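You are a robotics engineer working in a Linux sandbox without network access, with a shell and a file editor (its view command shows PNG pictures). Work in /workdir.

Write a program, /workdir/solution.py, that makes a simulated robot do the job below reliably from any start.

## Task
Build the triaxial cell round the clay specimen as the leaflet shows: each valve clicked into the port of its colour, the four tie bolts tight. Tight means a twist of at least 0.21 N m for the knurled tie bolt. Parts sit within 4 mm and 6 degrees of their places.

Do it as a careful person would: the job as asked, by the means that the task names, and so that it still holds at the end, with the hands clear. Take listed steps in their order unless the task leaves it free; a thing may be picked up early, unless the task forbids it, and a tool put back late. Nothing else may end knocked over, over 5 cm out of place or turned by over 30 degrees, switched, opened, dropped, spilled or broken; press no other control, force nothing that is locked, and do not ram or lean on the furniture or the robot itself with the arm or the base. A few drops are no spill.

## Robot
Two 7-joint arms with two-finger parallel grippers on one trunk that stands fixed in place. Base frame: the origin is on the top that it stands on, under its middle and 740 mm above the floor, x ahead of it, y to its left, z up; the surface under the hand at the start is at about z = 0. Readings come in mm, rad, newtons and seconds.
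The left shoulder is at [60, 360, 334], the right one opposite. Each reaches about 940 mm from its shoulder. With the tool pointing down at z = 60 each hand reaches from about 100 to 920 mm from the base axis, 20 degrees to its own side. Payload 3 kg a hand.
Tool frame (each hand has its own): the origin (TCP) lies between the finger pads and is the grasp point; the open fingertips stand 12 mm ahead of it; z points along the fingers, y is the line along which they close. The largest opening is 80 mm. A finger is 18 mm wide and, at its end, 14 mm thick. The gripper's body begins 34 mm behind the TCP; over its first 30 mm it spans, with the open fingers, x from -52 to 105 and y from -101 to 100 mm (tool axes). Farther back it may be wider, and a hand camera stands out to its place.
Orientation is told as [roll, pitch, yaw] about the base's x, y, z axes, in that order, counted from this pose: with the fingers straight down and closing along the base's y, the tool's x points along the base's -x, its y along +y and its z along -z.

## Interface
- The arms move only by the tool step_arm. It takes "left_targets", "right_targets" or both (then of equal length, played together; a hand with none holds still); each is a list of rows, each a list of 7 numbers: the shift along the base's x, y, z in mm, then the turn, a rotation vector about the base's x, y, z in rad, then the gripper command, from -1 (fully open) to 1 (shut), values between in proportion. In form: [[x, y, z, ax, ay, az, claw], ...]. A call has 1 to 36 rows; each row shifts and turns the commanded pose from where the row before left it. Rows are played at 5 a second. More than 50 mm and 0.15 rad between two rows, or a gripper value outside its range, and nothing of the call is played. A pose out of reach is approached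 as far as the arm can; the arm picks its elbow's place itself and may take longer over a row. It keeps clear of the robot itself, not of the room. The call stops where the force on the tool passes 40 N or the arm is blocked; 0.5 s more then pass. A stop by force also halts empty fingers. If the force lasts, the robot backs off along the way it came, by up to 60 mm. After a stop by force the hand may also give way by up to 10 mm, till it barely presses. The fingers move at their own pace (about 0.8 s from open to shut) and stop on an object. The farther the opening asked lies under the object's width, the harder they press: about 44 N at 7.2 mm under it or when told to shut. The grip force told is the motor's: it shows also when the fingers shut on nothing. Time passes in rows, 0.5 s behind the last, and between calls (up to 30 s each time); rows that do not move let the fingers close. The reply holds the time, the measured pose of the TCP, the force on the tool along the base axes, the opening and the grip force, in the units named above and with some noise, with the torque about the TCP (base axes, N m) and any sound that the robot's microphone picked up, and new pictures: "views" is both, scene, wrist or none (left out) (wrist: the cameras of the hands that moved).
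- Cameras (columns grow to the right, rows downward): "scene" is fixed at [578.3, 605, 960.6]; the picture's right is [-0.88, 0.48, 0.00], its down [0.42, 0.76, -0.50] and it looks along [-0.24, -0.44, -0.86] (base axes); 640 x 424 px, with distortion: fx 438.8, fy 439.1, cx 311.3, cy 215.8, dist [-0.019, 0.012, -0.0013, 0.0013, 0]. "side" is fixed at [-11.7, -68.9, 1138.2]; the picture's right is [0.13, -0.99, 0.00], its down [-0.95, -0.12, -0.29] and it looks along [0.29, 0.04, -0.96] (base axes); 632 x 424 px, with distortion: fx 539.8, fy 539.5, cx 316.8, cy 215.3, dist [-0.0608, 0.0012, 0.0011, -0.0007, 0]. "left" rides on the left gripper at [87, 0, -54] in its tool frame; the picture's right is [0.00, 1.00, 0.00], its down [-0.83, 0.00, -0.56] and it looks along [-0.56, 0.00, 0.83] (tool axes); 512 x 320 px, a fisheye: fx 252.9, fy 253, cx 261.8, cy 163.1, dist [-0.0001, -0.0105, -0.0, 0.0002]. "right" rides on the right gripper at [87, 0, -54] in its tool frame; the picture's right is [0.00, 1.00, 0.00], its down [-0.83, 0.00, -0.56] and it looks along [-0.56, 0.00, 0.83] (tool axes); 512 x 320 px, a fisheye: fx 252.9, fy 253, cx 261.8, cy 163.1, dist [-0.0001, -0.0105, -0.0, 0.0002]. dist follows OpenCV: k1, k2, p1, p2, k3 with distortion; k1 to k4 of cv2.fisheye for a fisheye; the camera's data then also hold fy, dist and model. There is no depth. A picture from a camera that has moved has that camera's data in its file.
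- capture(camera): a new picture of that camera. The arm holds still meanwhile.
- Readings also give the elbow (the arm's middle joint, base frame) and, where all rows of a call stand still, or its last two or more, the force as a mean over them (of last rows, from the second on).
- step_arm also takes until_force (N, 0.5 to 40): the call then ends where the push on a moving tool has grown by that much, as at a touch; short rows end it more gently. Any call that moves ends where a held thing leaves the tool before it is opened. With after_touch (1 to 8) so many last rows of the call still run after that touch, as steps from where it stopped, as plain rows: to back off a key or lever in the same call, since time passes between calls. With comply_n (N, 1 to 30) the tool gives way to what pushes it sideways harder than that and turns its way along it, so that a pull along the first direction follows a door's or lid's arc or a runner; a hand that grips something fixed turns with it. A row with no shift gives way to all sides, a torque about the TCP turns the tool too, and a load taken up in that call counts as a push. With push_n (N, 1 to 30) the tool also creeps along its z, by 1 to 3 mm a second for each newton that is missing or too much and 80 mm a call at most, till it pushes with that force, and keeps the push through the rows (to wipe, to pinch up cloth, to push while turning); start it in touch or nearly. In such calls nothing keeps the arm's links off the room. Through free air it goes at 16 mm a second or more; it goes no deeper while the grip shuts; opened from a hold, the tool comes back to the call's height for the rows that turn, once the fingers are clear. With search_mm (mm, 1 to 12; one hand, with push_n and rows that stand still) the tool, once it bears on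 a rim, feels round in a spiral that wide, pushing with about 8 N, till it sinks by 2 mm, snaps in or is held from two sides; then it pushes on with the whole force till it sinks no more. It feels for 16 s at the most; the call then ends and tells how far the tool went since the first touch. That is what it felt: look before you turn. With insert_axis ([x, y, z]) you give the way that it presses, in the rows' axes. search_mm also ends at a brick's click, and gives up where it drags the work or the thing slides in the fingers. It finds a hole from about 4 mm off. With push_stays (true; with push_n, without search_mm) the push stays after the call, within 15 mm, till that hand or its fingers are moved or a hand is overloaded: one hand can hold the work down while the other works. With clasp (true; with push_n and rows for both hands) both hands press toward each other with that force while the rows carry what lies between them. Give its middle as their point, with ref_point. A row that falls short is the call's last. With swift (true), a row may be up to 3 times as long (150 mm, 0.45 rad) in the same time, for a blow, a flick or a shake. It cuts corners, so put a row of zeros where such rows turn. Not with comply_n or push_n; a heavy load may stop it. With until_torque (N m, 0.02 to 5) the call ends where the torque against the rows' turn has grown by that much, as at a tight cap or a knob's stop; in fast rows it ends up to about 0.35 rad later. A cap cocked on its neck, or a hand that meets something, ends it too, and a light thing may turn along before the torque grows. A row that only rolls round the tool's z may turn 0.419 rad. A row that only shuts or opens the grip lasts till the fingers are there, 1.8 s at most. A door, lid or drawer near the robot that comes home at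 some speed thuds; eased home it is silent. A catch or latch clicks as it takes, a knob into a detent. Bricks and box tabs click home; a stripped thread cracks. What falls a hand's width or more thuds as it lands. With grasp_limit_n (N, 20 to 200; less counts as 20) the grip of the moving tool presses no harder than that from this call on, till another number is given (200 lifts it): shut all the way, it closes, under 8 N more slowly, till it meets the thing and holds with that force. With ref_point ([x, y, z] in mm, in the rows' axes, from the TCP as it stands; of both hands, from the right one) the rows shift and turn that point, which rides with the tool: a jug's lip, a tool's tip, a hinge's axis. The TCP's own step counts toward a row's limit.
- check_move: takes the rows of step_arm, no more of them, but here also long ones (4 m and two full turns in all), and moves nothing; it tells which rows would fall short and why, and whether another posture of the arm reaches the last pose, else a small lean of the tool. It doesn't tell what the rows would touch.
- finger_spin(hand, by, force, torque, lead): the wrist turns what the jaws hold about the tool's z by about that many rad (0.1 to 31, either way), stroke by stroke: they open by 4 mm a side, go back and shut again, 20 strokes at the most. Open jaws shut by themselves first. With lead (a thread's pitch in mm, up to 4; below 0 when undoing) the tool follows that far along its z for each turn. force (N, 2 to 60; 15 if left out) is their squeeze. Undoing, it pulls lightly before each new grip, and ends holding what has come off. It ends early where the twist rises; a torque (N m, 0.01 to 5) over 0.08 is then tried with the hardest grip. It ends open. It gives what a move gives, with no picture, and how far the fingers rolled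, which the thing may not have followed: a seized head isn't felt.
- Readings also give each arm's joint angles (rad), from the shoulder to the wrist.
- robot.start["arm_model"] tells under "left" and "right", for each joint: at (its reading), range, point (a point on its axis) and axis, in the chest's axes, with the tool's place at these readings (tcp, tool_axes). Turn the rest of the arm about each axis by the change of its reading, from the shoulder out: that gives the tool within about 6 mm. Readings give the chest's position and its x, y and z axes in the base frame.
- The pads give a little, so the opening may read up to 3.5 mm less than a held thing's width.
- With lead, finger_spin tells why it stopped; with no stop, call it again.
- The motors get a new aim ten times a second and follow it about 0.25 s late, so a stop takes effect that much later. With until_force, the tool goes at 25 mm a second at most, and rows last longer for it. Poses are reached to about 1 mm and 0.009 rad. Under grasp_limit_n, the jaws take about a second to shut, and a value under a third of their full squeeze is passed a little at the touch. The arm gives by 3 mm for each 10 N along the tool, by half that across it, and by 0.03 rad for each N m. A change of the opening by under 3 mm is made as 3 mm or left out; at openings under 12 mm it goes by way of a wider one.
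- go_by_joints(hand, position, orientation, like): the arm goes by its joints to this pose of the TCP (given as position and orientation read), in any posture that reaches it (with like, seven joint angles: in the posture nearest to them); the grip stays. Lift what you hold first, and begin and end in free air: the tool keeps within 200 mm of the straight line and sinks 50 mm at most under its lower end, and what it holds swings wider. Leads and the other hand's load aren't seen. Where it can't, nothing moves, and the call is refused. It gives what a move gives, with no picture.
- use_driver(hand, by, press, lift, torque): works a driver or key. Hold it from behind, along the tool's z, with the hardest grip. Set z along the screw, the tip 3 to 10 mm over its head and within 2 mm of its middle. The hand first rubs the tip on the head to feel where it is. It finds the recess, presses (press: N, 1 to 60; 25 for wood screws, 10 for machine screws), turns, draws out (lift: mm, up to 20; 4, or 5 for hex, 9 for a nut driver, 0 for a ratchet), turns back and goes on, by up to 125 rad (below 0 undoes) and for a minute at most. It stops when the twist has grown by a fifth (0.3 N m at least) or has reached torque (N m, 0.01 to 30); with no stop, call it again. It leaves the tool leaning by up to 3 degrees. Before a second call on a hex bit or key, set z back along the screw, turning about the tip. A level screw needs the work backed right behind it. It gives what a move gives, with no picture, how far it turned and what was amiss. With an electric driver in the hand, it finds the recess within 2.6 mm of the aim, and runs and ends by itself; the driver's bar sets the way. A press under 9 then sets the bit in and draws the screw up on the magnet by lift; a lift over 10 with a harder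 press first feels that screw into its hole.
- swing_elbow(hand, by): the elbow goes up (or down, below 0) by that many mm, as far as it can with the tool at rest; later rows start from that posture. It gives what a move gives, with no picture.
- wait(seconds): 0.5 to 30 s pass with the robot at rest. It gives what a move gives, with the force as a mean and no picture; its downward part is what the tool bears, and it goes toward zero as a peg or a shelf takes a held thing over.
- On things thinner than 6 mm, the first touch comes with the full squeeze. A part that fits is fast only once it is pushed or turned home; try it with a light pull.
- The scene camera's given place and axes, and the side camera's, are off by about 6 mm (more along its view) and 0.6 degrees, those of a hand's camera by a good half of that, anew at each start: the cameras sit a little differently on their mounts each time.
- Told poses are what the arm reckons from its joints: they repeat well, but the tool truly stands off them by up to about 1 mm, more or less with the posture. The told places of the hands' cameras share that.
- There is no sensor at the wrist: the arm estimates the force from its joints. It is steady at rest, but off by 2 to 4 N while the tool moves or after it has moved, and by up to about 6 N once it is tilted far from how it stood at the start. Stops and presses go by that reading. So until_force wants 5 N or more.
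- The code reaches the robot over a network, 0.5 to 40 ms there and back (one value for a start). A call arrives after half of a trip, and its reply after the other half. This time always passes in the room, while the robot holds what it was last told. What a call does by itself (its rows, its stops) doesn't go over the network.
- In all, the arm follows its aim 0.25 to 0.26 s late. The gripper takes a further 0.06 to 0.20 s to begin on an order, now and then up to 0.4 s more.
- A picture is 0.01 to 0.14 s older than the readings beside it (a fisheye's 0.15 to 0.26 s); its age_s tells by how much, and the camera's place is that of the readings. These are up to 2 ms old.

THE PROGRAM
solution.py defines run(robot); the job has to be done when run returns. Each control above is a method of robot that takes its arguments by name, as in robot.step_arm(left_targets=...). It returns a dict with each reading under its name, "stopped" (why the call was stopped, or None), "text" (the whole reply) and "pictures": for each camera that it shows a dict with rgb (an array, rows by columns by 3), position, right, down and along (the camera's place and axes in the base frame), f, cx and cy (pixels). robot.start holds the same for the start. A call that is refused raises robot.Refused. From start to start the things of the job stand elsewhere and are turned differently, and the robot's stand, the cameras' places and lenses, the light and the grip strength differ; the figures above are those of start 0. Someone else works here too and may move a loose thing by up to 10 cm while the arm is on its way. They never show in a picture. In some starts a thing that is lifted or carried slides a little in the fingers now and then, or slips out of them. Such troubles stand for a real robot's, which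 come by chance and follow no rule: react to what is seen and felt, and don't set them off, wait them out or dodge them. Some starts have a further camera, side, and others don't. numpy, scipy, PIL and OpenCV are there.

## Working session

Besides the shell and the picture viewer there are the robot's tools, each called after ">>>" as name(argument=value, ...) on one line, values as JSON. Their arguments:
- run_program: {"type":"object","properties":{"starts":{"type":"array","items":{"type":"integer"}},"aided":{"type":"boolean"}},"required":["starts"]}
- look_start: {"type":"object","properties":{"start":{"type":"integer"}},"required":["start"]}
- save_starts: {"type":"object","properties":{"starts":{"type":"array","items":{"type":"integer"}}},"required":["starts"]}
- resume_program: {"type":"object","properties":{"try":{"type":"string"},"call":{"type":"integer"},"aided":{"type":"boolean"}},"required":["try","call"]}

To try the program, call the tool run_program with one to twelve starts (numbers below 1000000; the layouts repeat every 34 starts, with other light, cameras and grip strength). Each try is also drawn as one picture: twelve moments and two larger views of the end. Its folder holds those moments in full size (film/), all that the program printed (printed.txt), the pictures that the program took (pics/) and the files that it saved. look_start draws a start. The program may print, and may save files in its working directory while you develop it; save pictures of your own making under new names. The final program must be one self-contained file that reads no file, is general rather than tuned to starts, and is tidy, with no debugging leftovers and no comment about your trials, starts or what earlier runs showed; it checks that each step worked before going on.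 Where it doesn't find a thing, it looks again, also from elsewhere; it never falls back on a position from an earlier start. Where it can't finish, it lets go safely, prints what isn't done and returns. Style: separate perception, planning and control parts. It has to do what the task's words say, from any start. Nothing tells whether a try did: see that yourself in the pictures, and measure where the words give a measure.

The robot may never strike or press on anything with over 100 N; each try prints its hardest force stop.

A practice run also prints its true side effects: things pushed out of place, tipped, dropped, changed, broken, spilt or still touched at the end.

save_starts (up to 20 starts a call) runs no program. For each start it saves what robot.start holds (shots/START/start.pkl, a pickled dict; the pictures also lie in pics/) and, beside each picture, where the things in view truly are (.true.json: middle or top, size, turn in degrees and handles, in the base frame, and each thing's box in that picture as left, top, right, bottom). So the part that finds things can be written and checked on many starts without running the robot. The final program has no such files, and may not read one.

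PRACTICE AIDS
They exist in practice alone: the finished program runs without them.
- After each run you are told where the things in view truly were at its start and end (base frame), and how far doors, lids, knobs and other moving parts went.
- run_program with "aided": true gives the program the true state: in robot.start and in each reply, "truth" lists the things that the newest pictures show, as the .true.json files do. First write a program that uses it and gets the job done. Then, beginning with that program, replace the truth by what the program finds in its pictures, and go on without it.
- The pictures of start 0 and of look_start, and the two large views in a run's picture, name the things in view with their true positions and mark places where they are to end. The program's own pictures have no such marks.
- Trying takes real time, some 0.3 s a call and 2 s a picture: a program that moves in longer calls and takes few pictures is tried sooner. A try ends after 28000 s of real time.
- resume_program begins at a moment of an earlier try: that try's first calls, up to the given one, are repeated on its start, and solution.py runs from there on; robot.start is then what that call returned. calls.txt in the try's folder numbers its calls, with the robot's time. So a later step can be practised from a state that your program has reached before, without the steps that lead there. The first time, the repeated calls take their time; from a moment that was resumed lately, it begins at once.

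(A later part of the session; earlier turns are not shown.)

View /workdir/tmp/sheet.jpg

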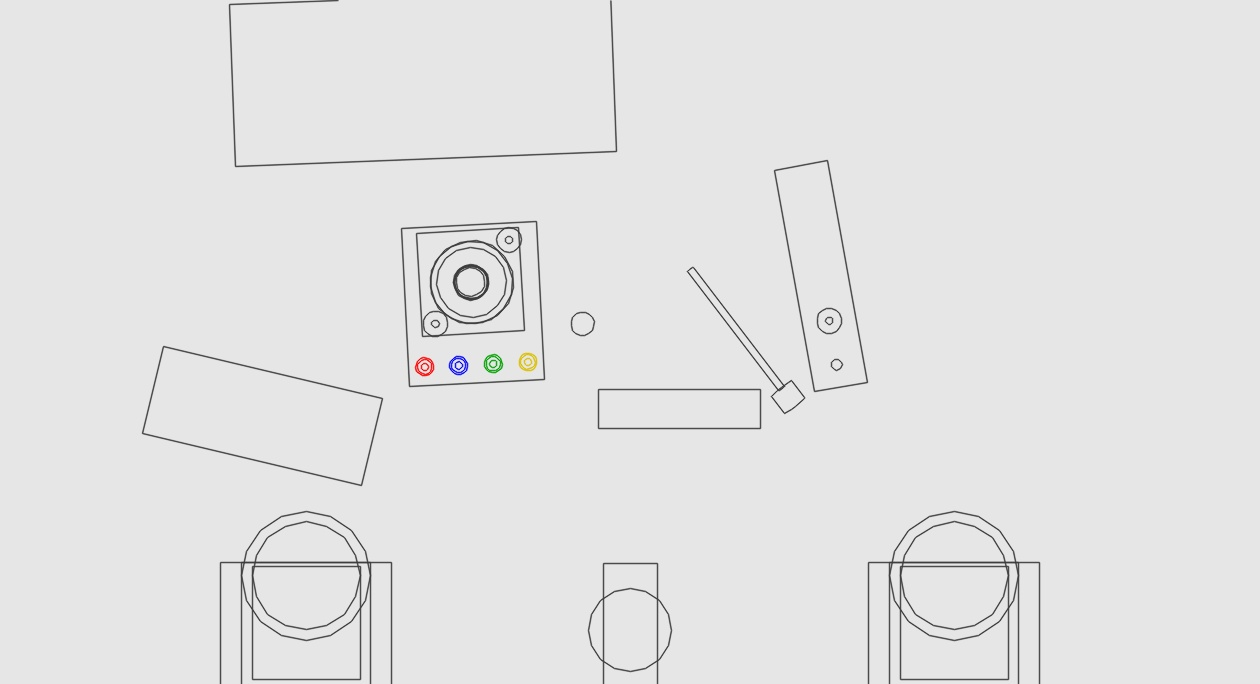

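```bash
cd /workdir; for s in 9 15 16 19 20; do echo "-- $s"; sed -n '/== fit_piston/,$p' runs/031_start$s/log.txt | grep -E "state|step_arm \{'until_force': 6|lower|dab|Trouble|around anvil" | cut -c1-150; done; grep -n "40 N\|force on the tool passed\|over" runs/031_start9/log.txt runs/031_start15/log.txt | grep -v hand_over | cut -c1-260
```

```text
-- 9
[2042.1]     step_arm {'until_force': 6.0} L p=[290.2, 144.3, 308.0] F=[0.2, 1.5, 5.1] Tz=0.0 w=11.8 g=36.7 
[2042.1]    lower short 1.3 end off [ 0.4 -0.3  1.3] end [289.9 144.1 201.8]
[2042.1]    dab in at [ 0.39 -0.33 -0.  ]
[2044.6]     state L p=[288.8, 145.0, 293.0] F=[0.3, 0.3, 11.1] Tz=-0.01 w=11.8 g=36.6 [] [([250.0, 95.0, 107.0], -115.0), ([242.0, 183.0, 107.0], 28.
[2046.5]     state L p=[289.0, 144.5, 273.0] F=[1.2, 1.7, 9.8] Tz=-0.06 w=11.8 g=36.8 [] [([250.0, 95.0, 107.0], -115.0), ([242.0, 183.0, 107.0], 28.0
[2047.8]     state L p=[288.3, 144.8, 262.9] F=[1.8, 0.1, 9.5] Tz=0.02 w=11.8 g=37.0 [] [([250.0, 95.0, 107.0], -115.0), ([242.0, 183.0, 107.0], 28.0)
[2050.3]     step_arm {'until_force': 6} L p=[288.9, 144.5, 254.8] F=[-0.5, 2.8, 3.1] Tz=0.11 w=11.8 g=37.5 @ 10 (left hand): touch
[2050.3]    lower short 1.6 end off [ 0.3 -0.2  1.6] end [289.8 144.2 148.6]
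[2051.2]     state L p=[288.6, 144.8, 254.8] F=[1.3, 0.6, 4.1] Tz=-0.16 w=11.8 g=37.1 [] [([250.0, 95.0, 107.0], -114.0), ([242.0, 183.0, 107.0], 28.0
[2052.1]     state L p=[288.6, 144.7, 254.8] F=[0.1, 1.9, 9.1] Tz=-0.18 w=11.8 g=36.2 [] [([250.0, 95.0, 107.0], -114.0), ([242.0, 183.0, 107.0], 28.0
[2064.6]    around anvil #145 q0.86 n93 moved [ 0.3 -0.3  0. ] err [0.4 0.6 0. ] tilt 0.0/0
[2086.9]     step_arm {'until_force': 6.0} L p=[289.5, 143.8, 273.3] F=[0.8, 1.5, 3.6] Tz=0.22 w=25.4 g=29.2 
[2086.9]    lower short -0.1 end off [ 0.  -0.8 -0.1] end [289.5 143.7 256.6]
[2086.9]    dab in at [ 0.01 -0.76 -0.  ]
[2090.2]    around anvil #148 q0.43 n111 moved [-0.2  0.1  0. ] err [ 0.4 -0.3  5.1] tilt 0.0/0
[2096.5]    around anvil #149 q0.69 n45 moved [0.1 0.9 0. ] err [ 0.8 -0.   5.1] tilt 0.0/0
-- 15
[1789.3]     step_arm {'until_force': 6.0} L p=[301.8, 137.8, 307.4] F=[1.0, -1.2, 4.4] Tz=0.08 w=11.9 g=43.8 
[1789.3]    lower short 1.3 end off [ 1.1 -1.1  1.3] end [302.8 136.3 201.8]
[1789.3]    dab in at [ 1.07 -1.08  0.  ]
[1791.0]     state L p=[301.5, 138.1, 294.0] F=[0.7, -0.1, 10.8] Tz=0.12 w=11.9 g=43.7 [] [([354.0, 172.0, 107.0], -98.0), ([251.0, 102.0, 107.0], -30
[1793.1]     state L p=[301.3, 137.9, 271.9] F=[0.5, -2.0, 10.8] Tz=0.08 w=11.9 g=44.4 [] [([354.0, 172.0, 107.0], -98.0), ([251.0, 102.0, 107.0], -30
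[1794.4]     state L p=[301.2, 137.7, 262.1] F=[1.5, 0.2, 11.0] Tz=0.06 w=11.9 g=44.5 [] [([354.0, 172.0, 107.0], -98.0), ([251.0, 102.0, 107.0], -30.
[1797.1]     step_arm {'until_force': 6} L p=[301.5, 137.6, 254.2] F=[2.0, -2.6, 2.8] Tz=0.04 w=11.9 g=44.0 @ 11 (left hand): touch
[1797.1]    lower short 1.6 end off [ 0.4 -0.3  1.6] end [302.1 137.1 148.6]
[1798.0]     state L p=[301.2, 137.6, 254.2] F=[2.0, -5.0, 4.4] Tz=0.01 w=11.9 g=44.3 [] [([354.0, 172.0, 107.0], -98.0), ([251.0, 102.0, 107.0], -30.
[1798.9]     state L p=[301.3, 137.8, 254.2] F=[1.3, -3.5, 9.8] Tz=0.02 w=11.9 g=44.0 [] [([354.0, 172.0, 107.0], -98.0), ([251.0, 102.0, 107.0], -30.
[1809.0]    around anvil #124 q0.70 n97 moved [-0.3 -1.4  0. ] err [-0.9 -1.1  0. ] tilt 0.0/0
[1828.4]     step_arm {'until_force': 6.0} L p=[301.6, 138.3, 272.3] F=[0.1, 0.2, 0.4] Tz=0.16 w=25.1 g=27.4 
[1828.4]    lower short -0.3 end off [-0.2  0.2 -0.3] end [301.8 137.9 256.3]
[1828.4]    dab in at [-0.16  0.18  0.  ]
[1831.7]    around anvil #127 q0.41 n119 moved [-0.4  0.4  0. ] err [ 0.2 -0.7  5.1] tilt 0.0/1
[1836.9]    around anvil #128 q0.60 n47 moved [-0.  -0.1  0. ] err [ 0.8 -1.3  5.1] tilt 0.0/1
-- 16
[1759.7]     step_arm {'until_force': 6.0} L p=[339.9, 114.2, 308.5] F=[-2.3, -0.8, 1.4] Tz=0.17 w=12.0 g=31.5 
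[1759.7]    lower short 1.6 end off [ 0.4 -0.1  1.6] end [340.1 114.4 202.1]
[1759.7]    dab in at [ 0.45 -0.06  0.  ]
[1761.4]     state L p=[340.7, 114.7, 293.9] F=[-2.3, -1.0, 7.7] Tz=0.13 w=12.0 g=32.0 [] [([385.0, 156.0, 107.0], -81.0), ([297.0, 162.0, 107.0], -99
[1763.3]     state L p=[338.7, 114.6, 270.4] F=[1.7, -1.4, 2.2] Tz=0.23 w=12.0 g=31.7 [] [([385.0, 156.0, 107.0], -81.0), ([297.0, 162.0, 107.0], -99.
[1764.4]     state L p=[339.3, 114.6, 265.6] F=[-1.8, 0.2, 10.3] Tz=0.19 w=12.0 g=32.0 [] [([385.0, 156.0, 107.0], -81.0), ([297.0, 162.0, 107.0], -99
[1767.0]     step_arm {'until_force': 6} L p=[339.6, 114.5, 255.5] F=[0.6, -0.4, -0.7] Tz=0.07 w=12.0 g=31.8 @ 11 (left hand): touch
[1767.0]    lower short 2.1 end off [0.  0.2 2.1] end [339.8 114.8 149.1]
[1768.2]     state L p=[339.7, 114.5, 255.2] F=[0.8, -2.1, 3.2] Tz=0.08 w=12.0 g=32.3 [] [([385.0, 156.0, 107.0], -81.0), ([297.0, 162.0, 107.0], -99.
[1769.1]     state L p=[339.9, 114.3, 254.8] F=[-0.4, -1.4, 8.3] Tz=0.05 w=12.0 g=31.7 [] [([385.0, 156.0, 107.0], -81.0), ([297.0, 162.0, 107.0], -99
[1788.5]    around anvil #122 q0.79 n96 moved [-0.8 -0.   0. ] err [0.3 0.2 0. ] tilt 0.0/0
[1807.1]     step_arm {'until_force': 6.0} R p=[339.8, 114.6, 273.6] F=[-1.2, -0.3, 5.0] Tz=0.0 w=25.3 g=31.6 
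[1807.1]    lower short 0.9 end off [-0.1  0.   0.9] end [338.7 114.5 257.4]
[1807.1]    dab in at [-0.09  0.01  0.  ]
[1810.2]    around anvil #125 q0.74 n116 moved [-0.8 -0.2  0. ] err [-1.7  0.2 -1.1] tilt 0.0/2
-- 19
[1739.9]     step_arm {'until_force': 6.0} L p=[349.5, 33.9, 308.2] F=[0.9, -1.0, 3.3] Tz=-0.05 w=11.9 g=41.4 
[1739.9]    lower short 1.3 end off [-0.   0.5  1.3] end [349.4  33.8 201.8]
[1739.9]    dab in at [-0.05  0.48 -0.  ]
[1741.6]     state L p=[349.8, 33.5, 294.4] F=[0.6, 0.8, 8.9] Tz=0.01 w=11.9 g=41.9 [] [([306.0, 77.0, 107.0], -136.0), ([307.0, -11.0, 107.0], -100.0
[1743.7]     state L p=[349.1, 33.5, 272.9] F=[1.3, 0.5, 9.3] Tz=0.03 w=11.9 g=42.0 [] [([306.0, 77.0, 107.0], -136.0), ([307.0, -11.0, 107.0], -100.0
[1745.0]     state L p=[348.7, 33.8, 262.3] F=[2.5, -0.7, 9.4] Tz=0.04 w=11.9 g=42.6 [] [([306.0, 77.0, 107.0], -136.0), ([307.0, -11.0, 107.0], -100.
[1747.7]     step_arm {'until_force': 6} L p=[349.0, 34.1, 254.7] F=[2.2, -3.1, 1.0] Tz=0.05 w=11.9 g=42.0 @ 11 (left hand): touch
[1747.7]    lower short 1.3 end off [ 0.1 -0.4  1.3] end [349.4  32.9 148.3]
[1748.6]     state L p=[348.8, 34.1, 254.8] F=[1.9, -4.9, 2.4] Tz=-0.01 w=11.9 g=42.6 [] [([306.0, 77.0, 107.0], -136.0), ([307.0, -11.0, 107.0], -100
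[1749.5]     state L p=[348.9, 34.0, 254.8] F=[0.4, -2.0, 5.3] Tz=-0.04 w=11.9 g=41.8 [] [([306.0, 77.0, 107.0], -136.0), ([307.0, -11.0, 107.0], -100
[1759.0]    around anvil #124 q0.87 n97 moved [ 0.3 -0.8  0. ] err [-0.1 -0.8  0. ] tilt 0.0/0
[1779.0]     step_arm {'until_force': 6.0} L p=[348.8, 33.8, 272.3] F=[0.9, 0.0, 1.4] Tz=0.01 w=25.2 g=25.6 
[1779.0]    lower short 0.1 end off [-0.8 -0.3  0.1] end [348.9  33.2 256.6]
[1779.0]    dab in at [-0.77 -0.27  0.  ]
[1782.0]    around anvil #127 q0.41 n116 moved [0.4 0.2 0. ] err [ 0.1 -0.6  4.9] tilt 0.0/1
[1787.5]    around anvil #128 q0.55 n47 moved [1.  1.5 0. ] err [ 0.1 -0.5  4.9] tilt 0.0/1
-- 20
[1872.5]     step_arm {'until_force': 6.0} R p=[321.3, -157.8, 307.6] F=[1.3, -1.2, 2.4] Tz=-0.01 w=11.9 g=28.9 
[1872.5]    lower short 1.3 end off [ 0.3 -0.   1.3] end [ 321.5 -157.8  201.8]
[1872.5]    dab in at [ 0.25 -0.04  0.  ]
[1874.2]     state R p=[322.6, -157.2, 295.5] F=[1.4, -2.3, 13.8] Tz=-0.2 w=11.9 g=29.2 [] [([283.0, -109.0, 107.0], -153.0), ([361.0, -206.0, 107.0],
[1876.3]     state R p=[322.4, -158.5, 273.5] F=[0.3, 0.7, 13.9] Tz=-0.13 w=11.9 g=28.7 [] [([283.0, -109.0, 107.0], -153.0), ([361.0, -206.0, 107.0],
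[1877.6]     state R p=[321.4, -158.4, 261.8] F=[2.0, -0.6, 14.6] Tz=-0.1 w=11.9 g=29.0 [] [([283.0, -109.0, 107.0], -153.0), ([361.0, -206.0, 107.0],
[1880.6]     step_arm {'until_force': 6} R p=[321.1, -158.3, 254.0] F=[2.5, 1.1, 1.6] Tz=-0.16 w=11.9 g=29.4 @ 12 (right hand): touch
[1880.6]    lower short 1.2 end off [0.5 0.3 1.2] end [ 321.8 -157.4  148.2]
[1881.5]     state R p=[321.0, -158.2, 254.0] F=[2.2, 0.5, 3.6] Tz=-0.07 w=11.9 g=29.1 [] [([283.0, -109.0, 107.0], -153.0), ([361.0, -206.0, 107.0], 
[1882.4]     state R p=[321.0, -158.3, 254.0] F=[1.1, 0.5, 6.4] Tz=-0.05 w=11.9 g=28.7 [] [([283.0, -109.0, 107.0], -153.0), ([361.0, -206.0, 107.0], 
[1895.2]    around anvil #132 q0.81 n97 moved [-1.3  0.5  0. ] err [ 0.2 -0.1 -0. ] tilt 0.0/0
[1915.3]     step_arm {'until_force': 6.0} R p=[319.9, -156.3, 272.4] F=[1.5, -2.7, 1.9] Tz=-0.11 w=25.5 g=28.4 
[1915.3]    lower short -0.3 end off [-0.4  0.2 -0.3] end [ 321.  -157.   255.9]
[1915.3]    dab in at [-0.43  0.17  0.  ]
[1918.5]    around anvil #135 q0.30 n119 moved [-2.6  2.9  0. ] err [-2.6  3.6  5.7] tilt 0.0/0
[1922.8]    around anvil #136 q0.78 n47 moved [ 1.  -0.2  0. ] err [ 1.3 -0.9  5.7] tilt 0.0/0
runs/031_start9/log.txt:56:[ 297.7] == recover
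runs/031_start9/log.txt:131:[ 502.6] == recover
runs/031_start9/log.txt:293:[ 876.9] == recover
runs/031_start9/log.txt:467:[1185.2] == recover
runs/031_start9/log.txt:534:[1306.4]     step_arm {'until_force': 6} R p=[241.2, 183.1, 201.0] F=[1.1, 0.6, 1.1] Tz=-0.13 w=27.0 g=36.9 @ 3 (right hand): the force on the tool passed its limit at 48 N (the readings are from after the stop); the commanded pose 
runs/031_start9/log.txt:575:[1499.4]     step_arm {'until_force': 6} R p=[252.1, 96.4, 198.6] F=[1.8, -0.7, -2.1] Tz=-0.21 w=27.9 g=37.3 @ 3 (right hand): the force on the tool passed its limit at 65 N (the readings are from after the stop); the commanded pose
runs/031_start9/log.txt:836:[2096.5] == recover
runs/031_start15/log.txt:409:[ 998.1]     step_arm {'until_force': 6.0} R p=[268.5, 187.0, 203.8] F=[1.8, 0.9, -2.2] Tz=0.04 w=27.8 g=44.1 @ 5 (right hand): the force on the tool passed its limit at 40 N (the readings are from after the stop); the commanded po
runs/031_start15/log.txt:712:[1836.9] == recover
```

```bash
cd /workdir; sed -n '522,538p;560,580p' runs/031_start9/log.txt | cut -c1-330;  sed -n '384,414p' runs/031_start15/log.txt | cut -c1-200; sed -n '455,470p' runs/031_start9/log.txt | cut -c1-200
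```

```text
[1278.1]    dab in at [-0.53 -0.93  0.01]
[1283.2] == run_down bolt 1
[1283.2]    best_for_either right cost 3.5 own 0.0
[1283.2]    best_for_either ('bolt 1', 'right cost 3.5 own 0.0')
[1291.7]    around plate #129 q0.87 n231 moved [-1.2 -1.   0. ] err [-0.  -0.2  0. ] tilt 0.0/0 yaw 0.5
[1291.7]    measure refit base #129 q0.39 n112 moved [0.6 0.3 0. ] err [ 0.3 -1.9  0. ] tilt 0.0/0 yaw 3.4
[1293.9]     step_arm {'grasp_limit_n': 20} R p=[243.8, 186.4, 248.5] F=[0.6, 1.1, 0.5] Tz=-0.19 w=0.0 g=0.1 
[1297.9]     step_arm {'until_force': 6.0} R p=[240.2, 183.3, 215.1] F=[-1.1, 0.7, 1.7] Tz=-0.13 w=0.0 g=0.1 @ 9 (right hand): touch
[1299.8]     sound moves bolt 1 7.2
[1299.8]    sound bolt 1 z 12.1 felt 12.0
[1302.0]     step_arm {'until_force': 9} R p=[240.7, 182.6, 196.8] F=[-0.4, -0.7, 1.8] Tz=-0.09 w=38.1 g=0.0 
[1303.6]     step_arm {'grasp_limit_n': 200} R p=[240.9, 182.8, 195.4] F=[-1.0, -0.4, 2.2] Tz=-0.08 w=27.3 g=37.3 
[1306.4]     step_arm {'until_force': 6} R p=[241.2, 183.1, 201.0] F=[1.1, 0.6, 1.1] Tz=-0.13 w=27.0 g=36.9 @ 3 (right hand): the force on the tool passed its limit at 48 N (the readings are from after the stop); the commanded pose is now the measured one
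[1307.5]     step_arm {'until_force': 6.0} R p=[241.2, 183.1, 201.0] F=[1.0, 0.2, 2.0] Tz=-0.12 w=27.0 g=37.1 @ 3 (right hand): touch
[1307.5]    is_held_down False
[1312.4]     step_arm {'grasp_limit_n': 200} R p=[241.4, 183.1, 201.9] F=[0.1, -0.4, 0.6] Tz=-0.12 w=27.9 g=37.0 
[1316.9]     step_arm {'until_force': 6} R p=[241.1, 183.0, 201.0] F=[0.1, 4.3, 0.9] Tz=-0.18 w=27.9 g=37.1 @ 3 (right hand): touch
[1430.7]     step_arm {'grasp_limit_n': 200} L p=[338.8, 106.1, 199.2] F=[-0.9, -1.0, 3.0] Tz=0.13 w=27.9 g=36.8 
[1440.0]     step_arm {'grasp_limit_n': 200} L p=[339.6, 106.7, 199.0] F=[-0.5, -0.3, 0.4] Tz=-0.04 w=27.6 g=37.0 
[1451.1]     step_arm {'grasp_limit_n': 200} L p=[339.0, 106.3, 198.3] F=[0.9, -1.1, 2.1] Tz=0.07 w=27.6 g=37.1 
[1461.9]     step_arm {'grasp_limit_n': 200} L p=[339.7, 106.7, 197.8] F=[0.5, 0.5, 1.4] Tz=-0.04 w=27.9 g=37.0 
[1467.0] == run_down bolt 3
[1467.0]    best_for_either right cost 2.8 own 0.0
[1467.0]    best_for_either ('bolt 3', 'right cost 2.8 own 0.0')
[1483.3]    around plate #131 q0.84 n221 moved [-0.1  0.4  0. ] err [-0.4  0.8  0. ] tilt 0.0/0 yaw 0.8
[1483.3]    measure refit base #131 q0.00 n0 moved [0. 0. 0.] err [-1.2 -0.2  0. ] tilt 0.0/0 yaw 1.3
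[1485.5]     step_arm {'grasp_limit_n': 20} R p=[251.9, 95.9, 248.6] F=[3.5, 0.4, 1.2] Tz=-0.1 w=0.0 g=0.0 
[1488.7]     step_arm {'until_force': 6.0} R p=[251.9, 96.4, 215.1] F=[0.4, -0.9, 0.9] Tz=-0.16 w=0.0 g=0.2 @ 9 (right hand): touch
[1490.7]     sound moves bolt 3 7.2
[1490.7]    sound bolt 3 z 12.1 felt 11.6
[1493.7]     step_arm {'until_force': 9} R p=[252.8, 96.5, 195.8] F=[0.2, -0.3, 0.1] Tz=-0.21 w=38.1 g=0.1 
[1496.7]     step_arm {'grasp_limit_n': 200} R p=[251.9, 96.2, 195.9] F=[-0.2, 0.3, 0.4] Tz=-0.17 w=27.9 g=37.3 
[1499.4]     step_arm {'until_force': 6} R p=[252.1, 96.4, 198.6] F=[1.8, -0.7, -2.1] Tz=-0.21 w=27.9 g=37.3 @ 3 (right hand): the force on the tool passed its limit at 65 N (the readings are from after the stop); the commanded pose is now the measured one
[1500.3]     step_arm {'until_force': 6.0} R p=[252.1, 96.4, 198.5] F=[-1.3, -0.3, 2.0] Tz=-0.18 w=27.9 g=36.9 @ 2 (right hand): touch
[1500.3]    is_held_down False
[1503.0]     step_arm {'grasp_limit_n': 200} R p=[251.9, 96.4, 198.6] F=[-0.8, -0.4, 0.0] Tz=-0.18 w=27.6 g=37.1 
[1507.6]     step_arm {'until_force': 6} R p=[251.4, 96.2, 197.4] F=[-3.6, -2.9, 1.8] Tz=-0.25 w=27.3 g=37.0 @ 3 (right hand): touch
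[1507.6]    is_held_down True
[ 953.4]    dab in at [ 0.3  -0.19  0.  ]
[ 955.9]     step_arm {'until_force': 10} R p=[269.1, 188.7, 306.8] F=[0.6, -1.1, -0.1] Tz=0.16 w=28.1 g=43.9 
[ 955.9]    lower short 0.5 end off [0.3 0.8 0.5] end [269.5 187.9 122.3]
[ 958.4]     step_arm {'until_force': 10} R p=[269.0, 187.3, 258.8] F=[0.9, -0.9, -1.5] Tz=-0.14 w=28.1 g=44.2 
[ 958.4]    lower short -0.2 end off [ 0.4 -0.3 -0.2] end [269.4 186.5  74.3]
[ 960.9]     step_arm {'until_force': 10} R p=[269.3, 187.8, 211.1] F=[2.3, -1.0, -1.1] Tz=0.04 w=28.1 g=44.1 
[ 960.9]    lower short -0.7 end off [ 0.9  0.5 -0.7] end [269.7 187.   26.6]
[ 965.3]     step_arm {'until_force': 6.0} R p=[268.1, 187.0, 205.1] F=[2.3, -1.3, -1.1] Tz=-0.06 w=27.8 g=44.0 @ 5 (right hand): touch
[ 965.3]    lower short 2.5 end off [-0.2 -0.2  2.5] end [268.5 186.2  20.6]
[ 968.4]     step_arm {'until_force': 6.0} R p=[268.6, 187.3, 205.3] F=[1.1, -1.0, -2.1] Tz=0.06 w=27.8 g=44.3 @ 4 (right hand): touch
[ 968.4]    lower short 2.7 end off [-0.5  0.1  2.7] end [269.3 186.4  20.8]
[ 971.7]     step_arm {'until_force': 6.0} R p=[268.6, 187.8, 205.3] F=[2.7, -2.3, 0.3] Tz=0.17 w=27.8 g=43.9 @ 5 (right hand): touch
[ 971.7]    lower short 2.7 end off [ 0.2 -1.   2.7] end [267.6 186.   20.8]
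[ 974.9]     step_arm {'until_force': 6.0} R p=[268.9, 186.8, 205.2] F=[1.9, -0.8, 0.2] Tz=0.0 w=27.8 g=44.0 @ 5 (right hand): touch
[ 974.9]    lower short 2.6 end off [-0.8  0.3  2.6] end [266.7 187.6  20.7]
[ 978.7]     step_arm {'until_force': 6.0} R p=[268.4, 187.6, 205.2] F=[2.0, 0.3, 0.8] Tz=0.09 w=27.8 g=44.2 @ 5 (right hand): touch
[ 978.7]    lower short 2.6 end off [ 0.  -0.   2.6] end [270.4 186.   20.7]
[ 981.9]     step_arm {'until_force': 6.0} R p=[268.8, 187.7, 205.1] F=[2.6, 0.4, -0.7] Tz=0.03 w=27.8 g=44.3 @ 5 (right hand): touch
[ 981.9]    lower short 2.5 end off [ 0.5 -0.8  2.5] end [268.7 186.6  20.6]
[ 986.5]     step_arm {'until_force': 6.0} R p=[268.6, 187.5, 205.2] F=[0.4, -1.6, -0.3] Tz=0.14 w=27.8 g=43.7 @ 5 (right hand): touch
[ 986.5]    lower short 2.6 end off [0.  0.2 2.6] end [267.9 187.7  20.7]
[ 989.7]     step_arm {'until_force': 6.0} R p=[268.6, 187.9, 205.1] F=[1.3, -0.3, 1.4] Tz=0.13 w=27.8 g=44.3 @ 4 (right hand): touch
[ 989.7]    lower short 2.5 end off [0.4 0.5 2.5] end [269.9 185.5  20.6]
[ 995.0]     step_arm {'until_force': 6.0} R p=[269.0, 187.5, 205.1] F=[0.9, 0.5, 1.3] Tz=-0.13 w=27.8 g=44.3 @ 5 (right hand): touch
[ 995.0]    lower short 2.5 end off [ 0.3 -0.8  2.5] end [266.4 185.7  20.6]
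[ 998.1]     step_arm {'until_force': 6.0} R p=[268.5, 187.0, 203.8] F=[1.8, 0.9, -2.2] Tz=0.04 w=27.8 g=44.1 @ 5 (right hand): the force on the tool passed its limit at 40 N (the readings are from af
[ 998.1]    lower short 1.2 end off [-1.1  0.7  1.2] end [269.  188.1  19.3]
[ 998.1]    dab in at [ 0.28  1.63 -0.01]
[1003.1] == insert_bolt bolt 4
[1003.1]    best_for_either right cost 0.3 own 0.0
[1003.1]    best_for_either ('bolt 4', 'right cost 0.3 own 0.0')
[1167.2]    lower short 1.3 end off [ 0.7 -1.   1.3] end [338.6 106.4  19.4]
[1167.2]    dab in at [ 0.66 -0.97 -0.01]
[1172.3] == insert_bolt bolt 3
[1172.3]    best_for_either right cost 0.4 own 0.0
[1172.3]    best_for_either ('bolt 3', 'right cost 0.4 own 0.0')
[1172.3]    best_for_either right cost 0.4 own 0.0
[1172.3]    best_for_either ('bolt 3', 'right cost 0.4 own 0.0')
[1177.1]    around bolt 3 #117 q0.77 n95 moved [ 0.3 -0.4  0. ] err [ 0.1 -0.2 -0.5] tilt 0.0/0
[1180.2]     step_arm {'until_force': 9} R p=[403.4, -216.0, 189.9] F=[0.3, 0.7, 1.8] Tz=-0.15 w=41.9 g=0.0 
[1184.0]     step_arm {'grasp_limit_n': 200} R p=[402.7, -214.8, 190.4] F=[0.7, 1.1, 1.1] Tz=-0.18 w=27.6 g=37.1 
[1185.2]     step_arm {} R p=[402.3, -214.8, 248.5] F=[-0.2, 1.1, 0.0] Tz=-0.12 w=0.0 g=27.9 @ 4 (right hand): the held thing left the tool; the commanded pose is now the measured one
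[1185.2] >> Trouble: the right hand was stopped: stopped in row 4 (right hand): the held thing left the tool; the commanded pose is now the measured one.
[1185.2] == recover
[1189.2] == seek bolt 3
[1207.4]    around bolt 3 #118 q0.84 n251 moved [-0. -0.  0.] err [ 0.2 -0.2 -0.5] tilt 0.0/0
[1207.4]    find bolt 3 [ 403.2  -215.17    6.  ] err [ 0.2 -0.2 -0.5] tilt 0.0/0
```

```bash
cd /workdir; sed -n '387,432p;476,524p' runs/031_start9/log.txt | grep -v "best_for\|measure refit\|around plate" | cut -c1-170; grep -h "sound bolt" runs/0[23]*/log.txt | awk '{printf "%s ", $NF} END {print ""}'
```

```text
[1051.3]    held bolt 1 #110 q0.86 n119 moved [-5.65 -0.69  1.29  0.21  0.    0.  ] err [-6.   0.8 -2.1] tilt 0.4/0 before err [-0.4  0.4 -0.8] tilt 0.2/0
[1054.3]    held bolt 1 #111 q0.85 n120 moved [-0.28  0.05  0.02 -0.01  0.   -0.  ] err [-5.9  0.1 -2.6] tilt 0.5/1 before err [-5.6  0.1 -2.6] tilt 0.5/1
[1058.8]     step_arm {'until_force': 6.0} R p=[246.2, 187.1, 362.2] F=[-0.7, 0.6, -0.3] Tz=-0.12 w=27.9 g=36.6 @ 9 (right hand): touch
[1058.8]    lower short 7.0 end off [-0.2  0.   7. ] end [240.1 185.5 176.5]
[1062.3]     step_arm {'until_force': 6.0} R p=[248.3, 187.6, 362.5] F=[-1.2, -0.5, -0.2] Tz=-0.12 w=27.9 g=36.9 @ 7 (right hand): touch
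[1062.3]    lower short 7.3 end off [0.4 0.5 7.3] end [241.8 186.  176.8]
[1067.3]     step_arm {'until_force': 6.0} R p=[245.2, 187.3, 362.3] F=[0.5, -0.2, 0.1] Tz=-0.1 w=27.9 g=37.3 @ 7 (right hand): touch
[1067.3]    lower short 7.1 end off [0.2 0.2 7.1] end [239.1 185.7 176.6]
[1072.0]     step_arm {'until_force': 6.0} R p=[247.5, 186.4, 362.4] F=[0.5, -1.0, 2.9] Tz=-0.22 w=27.9 g=37.1 @ 6 (right hand): touch
[1072.0]    lower short 7.2 end off [0.3 0.  7.2] end [241.4 184.8 176.7]
[1076.9]     step_arm {'until_force': 6.0} R p=[243.8, 187.4, 362.3] F=[0.2, 0.0, 2.4] Tz=-0.18 w=27.9 g=37.2 @ 6 (right hand): touch
[1076.9]    lower short 7.1 end off [-0.5  0.7  7.1] end [237.7 185.8 176.6]
[1080.3]     step_arm {'until_force': 6.0} R p=[247.0, 188.4, 362.5] F=[0.7, 0.0, 2.3] Tz=-0.17 w=27.9 g=36.9 @ 6 (right hand): touch
[1080.3]    lower short 7.3 end off [0.6 0.1 7.3] end [240.9 186.6 176.8]
[1085.2]     step_arm {'until_force': 6.0} R p=[245.3, 185.9, 362.5] F=[0.0, 0.2, 0.8] Tz=-0.18 w=27.9 g=37.1 @ 7 (right hand): touch
[1085.2]    lower short 7.3 end off [-0.1 -0.5  7.3] end [239.2 183.9 176.8]
[1088.8]     step_arm {'until_force': 6.0} R p=[249.1, 187.3, 362.4] F=[-0.6, -1.0, 2.3] Tz=-0.11 w=27.9 g=37.3 @ 7 (right hand): touch
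[1088.8]    lower short 7.2 end off [-0.   0.4  7.2] end [242.8 185.7 176.7]
[1093.7]     step_arm {'until_force': 6.0} R p=[246.9, 186.3, 362.4] F=[0.9, -2.2, 2.2] Tz=-0.15 w=27.9 g=36.8 @ 6 (right hand): touch
[1093.7]    lower short 7.2 end off [0.5 0.1 7.2] end [240.8 184.7 176.7]
[1097.9]     step_arm {'until_force': 6.0} R p=[245.7, 188.6, 362.4] F=[-0.3, -1.8, 2.4] Tz=-0.15 w=27.9 g=36.9 @ 7 (right hand): touch
[1097.9]    lower short 7.2 end off [ 0.3 -0.1  7.2] end [239.6 186.6 176.7]
[1102.0]     step_arm {'until_force': 6.0} R p=[244.6, 186.4, 362.4] F=[0.0, 0.4, 2.4] Tz=-0.15 w=27.9 g=37.1 @ 6 (right hand): touch
[1102.0]    lower short 7.2 end off [ 0.3 -0.3  7.2] end [238.5 184.4 176.7]
[1106.8]     step_arm {'until_force': 6.0} R p=[249.0, 187.2, 362.4] F=[0.0, 0.7, 0.1] Tz=-0.15 w=27.9 g=37.1 @ 6 (right hand): touch
[1106.8]    lower short 7.2 end off [0.4 1.  7.2] end [243.3 185.6 176.7]
[1110.2]     step_arm {'until_force': 6.0} R p=[248.8, 186.0, 362.4] F=[1.4, 0.1, -0.2] Tz=-0.18 w=27.9 g=37.0 @ 6 (right hand): touch
[1110.2]    lower short 7.2 end off [0.2 0.2 7.2] end [242.7 184.4 176.7]
[1115.4]     step_arm {'until_force': 6.0} R p=[242.3, 186.7, 355.6] F=[-0.5, -0.1, -1.9] Tz=-0.14 w=27.9 g=36.8 
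[1115.4]    lower short 0.4 end off [-0.9 -0.   0.4] end [235.8 185.1 169.9]
[1115.4]    dab in at [-4.51 -0.34  0.01]
[1119.3]     step_arm {'until_force': 10} R p=[247.8, 186.0, 308.3] F=[-0.7, 0.6, -0.9] Tz=-0.13 w=27.9 g=37.3 
[1119.3]    lower short 0.8 end off [ 0.2 -0.   0.9] end [240.5 184.8 122.6]
[1121.8]     step_arm {'until_force': 10} R p=[246.1, 186.4, 259.5] F=[1.0, 0.7, 0.3] Tz=-0.15 w=27.9 g=37.1 
[1121.8]    lower short -0.7 end off [-0.8  0.  -0.7] end [239.3 184.4  73.8]
[1124.4]     step_arm {'until_force': 10} R p=[246.6, 185.4, 214.5] F=[-2.7, 3.1, 1.2] Tz=-0.19 w=27.9 g=36.8 
[1124.4]    lower short 1.5 end off [-0.6  0.2  1.5] end [239.5 184.2  28.8]
[1126.6]     step_arm {'until_force': 6.0} R p=[247.6, 185.1, 202.9] F=[-1.6, 2.8, 1.4] Tz=-0.15 w=27.9 g=36.9 
[1126.6]    lower short -0.9 end off [ 0.7 -0.4 -0.9] end [240.8 183.5  17.2]
[1126.6]    dab in at [ 0.75 -0.38  0.  ]
[1131.6] == insert_bolt bolt 2
[1212.7]    around bolt 3 #121 q0.88 n96 moved [-0.6  0.1  0. ] err [-0.4 -0.1 -0.5] tilt 0.0/0
[1215.8]     step_arm {'until_force': 9} R p=[402.6, -215.6, 189.7] F=[-1.2, 0.3, -0.7] Tz=-0.04 w=41.9 g=0.1 
[1216.9]     step_arm {'grasp_limit_n': 200} R p=[402.6, -215.6, 189.7] F=[-1.2, 0.3, -0.5] Tz=-0.01 w=27.9 g=36.7 
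[1222.4]    held bolt 3 #122 q0.83 n118 moved [-2.2   0.48 -0.02 -0.13 -0.    0.  ] err [ 1.3 -1.   0.1] tilt 0.2/0 before err [-0.7 -0.1  0. ] tilt 0.1/0
[1225.8]    held bolt 3 #123 q0.92 n118 moved [-0.26  0.01  0.02 -0.02 -0.    0.  ] err [ 1.4 -1.  -0.3] tilt 0.4/0 before err [ 1.2 -0.8 -0.3] tilt 0.4/0
[1230.4]     step_arm {'until_force': 6.0} R p=[248.2, 99.8, 353.5] F=[0.4, -0.6, -0.3] Tz=-0.16 w=27.9 g=37.2 
[1230.4]    lower short 0.4 end off [ 0.3 -0.7  0.3] end [251.2  97.6 169.8]
[1230.4]    dab in at [ 0.27 -0.72  0.01]
[1232.9]     step_arm {'until_force': 10} R p=[248.9, 100.0, 305.6] F=[-1.3, 0.2, -1.9] Tz=-0.08 w=27.9 g=37.5 
[1232.9]    lower short 0.2 end off [0.4 0.4 0.2] end [251.3  97.7 121.9]
[1235.4]     step_arm {'until_force': 10} R p=[248.7, 99.9, 258.3] F=[0.5, -0.4, 0.2] Tz=-0.13 w=27.9 g=36.4 
[1235.4]    lower short 0.1 end off [-0.2  1.4  0.1] end [251.   98.1  74.6]
[1237.9]     step_arm {'until_force': 10} R p=[248.7, 99.3, 211.4] F=[3.0, -1.8, 0.1] Tz=-0.15 w=27.9 g=36.8 
[1237.9]    lower short 0.4 end off [0.2 1.3 0.4] end [251.6  97.4  27.7]
[1240.2]     step_arm {'until_force': 6.0} R p=[248.8, 99.5, 202.5] F=[0.4, -0.9, -0.7] Tz=-0.14 w=27.9 g=37.2 
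[1240.2]    lower short 0.7 end off [-0.8  0.6  0.7] end [250.6  96.5  18.8]
[1240.2]    dab in at [-0.75  0.57 -0.01]
[1245.2] == insert_bolt bolt 4
[1249.3]    around bolt 4 #125 q0.88 n96 moved [-0.3 -0.2  0. ] err [ 251.3 -296.6   -5.5] tilt 0.0/1
[1252.4]     step_arm {'until_force': 9} R p=[501.7, -198.3, 189.6] F=[-1.8, 0.3, 1.0] Tz=-0.15 w=41.9 g=0.1 
[1253.7]     step_arm {'grasp_limit_n': 200} R p=[501.7, -198.3, 189.7] F=[-1.7, 0.2, 1.0] Tz=-0.14 w=27.9 g=37.3 
[1260.1]    held bolt 4 #126 q0.86 n118 moved [-0.73 -0.23 -0.02  0.02  0.   -0.  ] err [ 85.9   8.1 202.6] tilt 0.2/1 before err [ 85.3   8.4 202.6] tilt 0.2/1
[1265.0]    held bolt 4 #127 q0.83 n119 moved [-1.89  0.23 -0.02 -0.07 -0.   -0.  ] err [ 91.5   7.7 175.3] tilt 0.9/1 before err [ 89.7   8.1 175.3] tilt 0.9/1
[1268.2]     step_arm {'until_force': 6.0} R p=[332.7, 193.2, 353.9] F=[1.2, 1.1, -0.3] Tz=-0.19 w=27.9 g=36.8 
[1268.2]    lower short 0.8 end off [ 1.1 -0.3  0.8] end [332.6 192.9 170.3]
[1268.2]    dab in at [ 1.06 -0.27 -0.02]
[1270.7]     step_arm {'until_force': 10} R p=[332.1, 193.3, 304.4] F=[1.5, 0.1, 0.2] Tz=-0.1 w=27.9 g=36.9 
[1270.7]    lower short -0.9 end off [ 0.1 -0.1 -0.9] end [330.8 193.3 120.8]
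[1273.2]     step_arm {'until_force': 10} R p=[330.7, 193.4, 258.1] F=[-0.2, 1.0, -0.9] Tz=-0.13 w=27.9 g=37.4 
[1273.2]    lower short -0.0 end off [-0.2 -0.2  0. ] end [329.7 193.3  74.5]
[1275.7]     step_arm {'until_force': 10} R p=[329.9, 193.6, 211.6] F=[-0.2, 0.3, -1.2] Tz=-0.18 w=27.9 g=37.2 
[1275.7]    lower short 0.7 end off [-0.5 -0.1  0.7] end [328.6 193.6  28. ]
[1278.1]     step_arm {'until_force': 6.0} R p=[329.8, 193.0, 202.6] F=[-0.9, -2.0, 1.0] Tz=-0.12 w=27.9 g=36.9 
[1278.1]    lower short 0.9 end off [-0.5 -0.9  0.9] end [328.4 192.8  19. ]
[1278.1]    dab in at [-0.53 -0.93  0.01]
[1283.2] == run_down bolt 1
19.7 19.6 22.9 20.1 19.8 19.9 19.8 19.5 20.3 19.9 19.9 23.2 11.5 20.2 20.3 19.7 19.5 20.2 20.2 20.1 20.1 12.0 19.7 11.6 19.7 
```

```bash
cd /workdir; sed -n '536,800p' runs/031_start9/log.txt | grep -E "== |wind|draw_tight|grasp_limit_n': 200" | cut -c1-150 | awk '/grasp_limit/{n++; next} {print n, $0; n=0}' | head -90
```

```text
6 [1365.1] == run_down bolt 2
8 [1467.0] == run_down bolt 3
4 [1527.2] == run_down bolt 4
8 [1617.3] == draw_tight bolt 1
1 [1631.9]    wind 1.31 False [(110.0, 34.0), (109.0, -46.0)]
1 [1639.7]    wind 1.30 False [(110.0, 34.0), (109.0, -120.0)]
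1 [1646.6]    wind 1.30 False [(110.0, 34.0), (109.0, 166.0)]
1 [1653.3]    wind 1.30 False [(110.0, 34.0), (108.0, 91.0)]
1 [1659.4]    wind 1.30 False [(110.0, 34.0), (108.0, 17.0)]
1 [1665.2]    wind 1.30 False [(110.0, 34.0), (108.0, -58.0)]
1 [1671.5]    wind 1.30 False [(110.0, 34.0), (108.0, -133.0)]
1 [1679.4]    wind 1.30 False [(110.0, 34.0), (107.0, 152.0)]
1 [1686.0]    wind 1.30 False [(110.0, 34.0), (107.0, 78.0)]
1 [1690.7]    wind 0.48 True [(110.0, 34.0), (107.0, 51.0)]
1 [1696.1]    wind 0.02 True [(110.0, 34.0), (107.0, 31.0)]
0 [1700.4]    draw_tight angle 12.21 z 11.5 [([252.0, 96.0, 110.0], 34.0), ([242.0, 184.0, 107.0], 29.0)]
0 [1700.4] == draw_tight bolt 2
1 [1715.7]    wind 1.30 False [(110.0, 34.0), (107.0, 29.0)]
1 [1722.8]    wind 1.30 False [(110.0, 34.0), (107.0, 29.0)]
1 [1733.3]    wind 1.28 False [(110.0, 34.0), (107.0, 29.0)]
1 [1739.4]    wind 0.24 True [(110.0, 34.0), (107.0, 29.0)]
1 [1746.2]    wind 0.02 True [(110.0, 34.0), (107.0, 29.0)]
0 [1750.8]    draw_tight angle 4.15 z 11.9 [([252.0, 96.0, 110.0], 34.0), ([242.0, 184.0, 107.0], 28.0)]
0 [1750.8] == draw_tight bolt 3
1 [1764.5]    wind 1.29 False [(110.0, -40.0), (107.0, 28.0)]
1 [1771.6]    wind 1.31 False [(110.0, -115.0), (107.0, 28.0)]
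1 [1777.5]    wind 1.31 False [(109.0, 170.0), (107.0, 28.0)]
1 [1785.8]    wind 1.30 False [(109.0, 95.0), (107.0, 28.0)]
1 [1794.8]    wind 1.30 False [(109.0, 20.0), (107.0, 28.0)]
1 [1800.9]    wind 1.30 False [(109.0, -56.0), (107.0, 28.0)]
1 [1806.8]    wind 1.30 False [(108.0, -131.0), (107.0, 28.0)]
1 [1813.5]    wind 1.30 False [(108.0, 154.0), (107.0, 28.0)]
1 [1820.7]    wind 1.30 False [(108.0, 80.0), (107.0, 28.0)]
1 [1827.4]    wind 1.30 False [(108.0, 3.0), (107.0, 28.0)]
1 [1835.2]    wind 1.30 False [(107.0, -71.0), (107.0, 28.0)]
1 [1841.6]    wind 0.36 True [(107.0, -97.0), (107.0, 28.0)]
1 [1848.8]    wind 0.16 True [(107.0, -113.0), (107.0, 28.0)]
0 [1853.0]    draw_tight angle 14.84 z 11.5 [([251.0, 95.0, 107.0], -114.0), ([242.0, 183.0, 107.0], 28.0)]
0 [1853.0] == draw_tight bolt 4
1 [1867.9]    wind 1.30 False [(107.0, -114.0), (107.0, 28.0)]
1 [1874.7]    wind 1.30 False [(107.0, -114.0), (107.0, 28.0)]
1 [1881.6]    wind 1.30 False [(107.0, -114.0), (107.0, 28.0)]
1 [1887.3]    wind 0.67 True [(107.0, -114.0), (107.0, 28.0)]
1 [1896.0]    wind 0.01 True [(107.0, -114.0), (107.0, 28.0)]
1 [1902.0]    wind 0.02 True [(107.0, -114.0), (107.0, 28.0)]
0 [1906.5]    draw_tight angle 4.60 z 11.8 [([251.0, 96.0, 107.0], -114.0), ([242.0, 183.0, 107.0], 28.0)]
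0 [1906.5] == draw_tight bolt 1
1 [1917.3]    wind 0.02 True [(107.0, -114.0), (107.0, 28.0)]
1 [1923.4]    wind 0.36 True [(107.0, -114.0), (107.0, 28.0)]
0 [1927.1]    draw_tight angle 0.38 z 11.5 [([251.0, 96.0, 107.0], -114.0), ([242.0, 183.0, 107.0], 28.0)]
0 [1927.1] == draw_tight bolt 2
1 [1947.6]    wind 0.02 True [(107.0, -114.0), (107.0, 28.0)]
1 [1955.0]    wind 0.01 True [(107.0, -114.0), (107.0, 28.0)]
0 [1958.7]    draw_tight angle 0.03 z 11.9 [([251.0, 96.0, 107.0], -114.0), ([242.0, 183.0, 107.0], 28.0)]
0 [1958.7] == draw_tight bolt 3
1 [1973.5]    wind 0.02 True [(107.0, -114.0), (107.0, 28.0)]
1 [1979.7]    wind 0.02 True [(107.0, -114.0), (107.0, 28.0)]
0 [1983.9]    draw_tight angle 0.04 z 11.5 [([251.0, 95.0, 107.0], -114.0), ([242.0, 183.0, 107.0], 28.0)]
0 [1983.9] == draw_tight bolt 4
1 [1997.1]    wind 0.05 True [(107.0, -114.0), (107.0, 28.0)]
1 [2004.2]    wind 0.03 True [(107.0, -115.0), (107.0, 28.0)]
0 [2008.0]    draw_tight angle 0.08 z 11.8 [([250.0, 95.0, 107.0], -115.0), ([242.0, 183.0, 107.0], 28.0)]
0 [2008.0] == fit_piston piston
```

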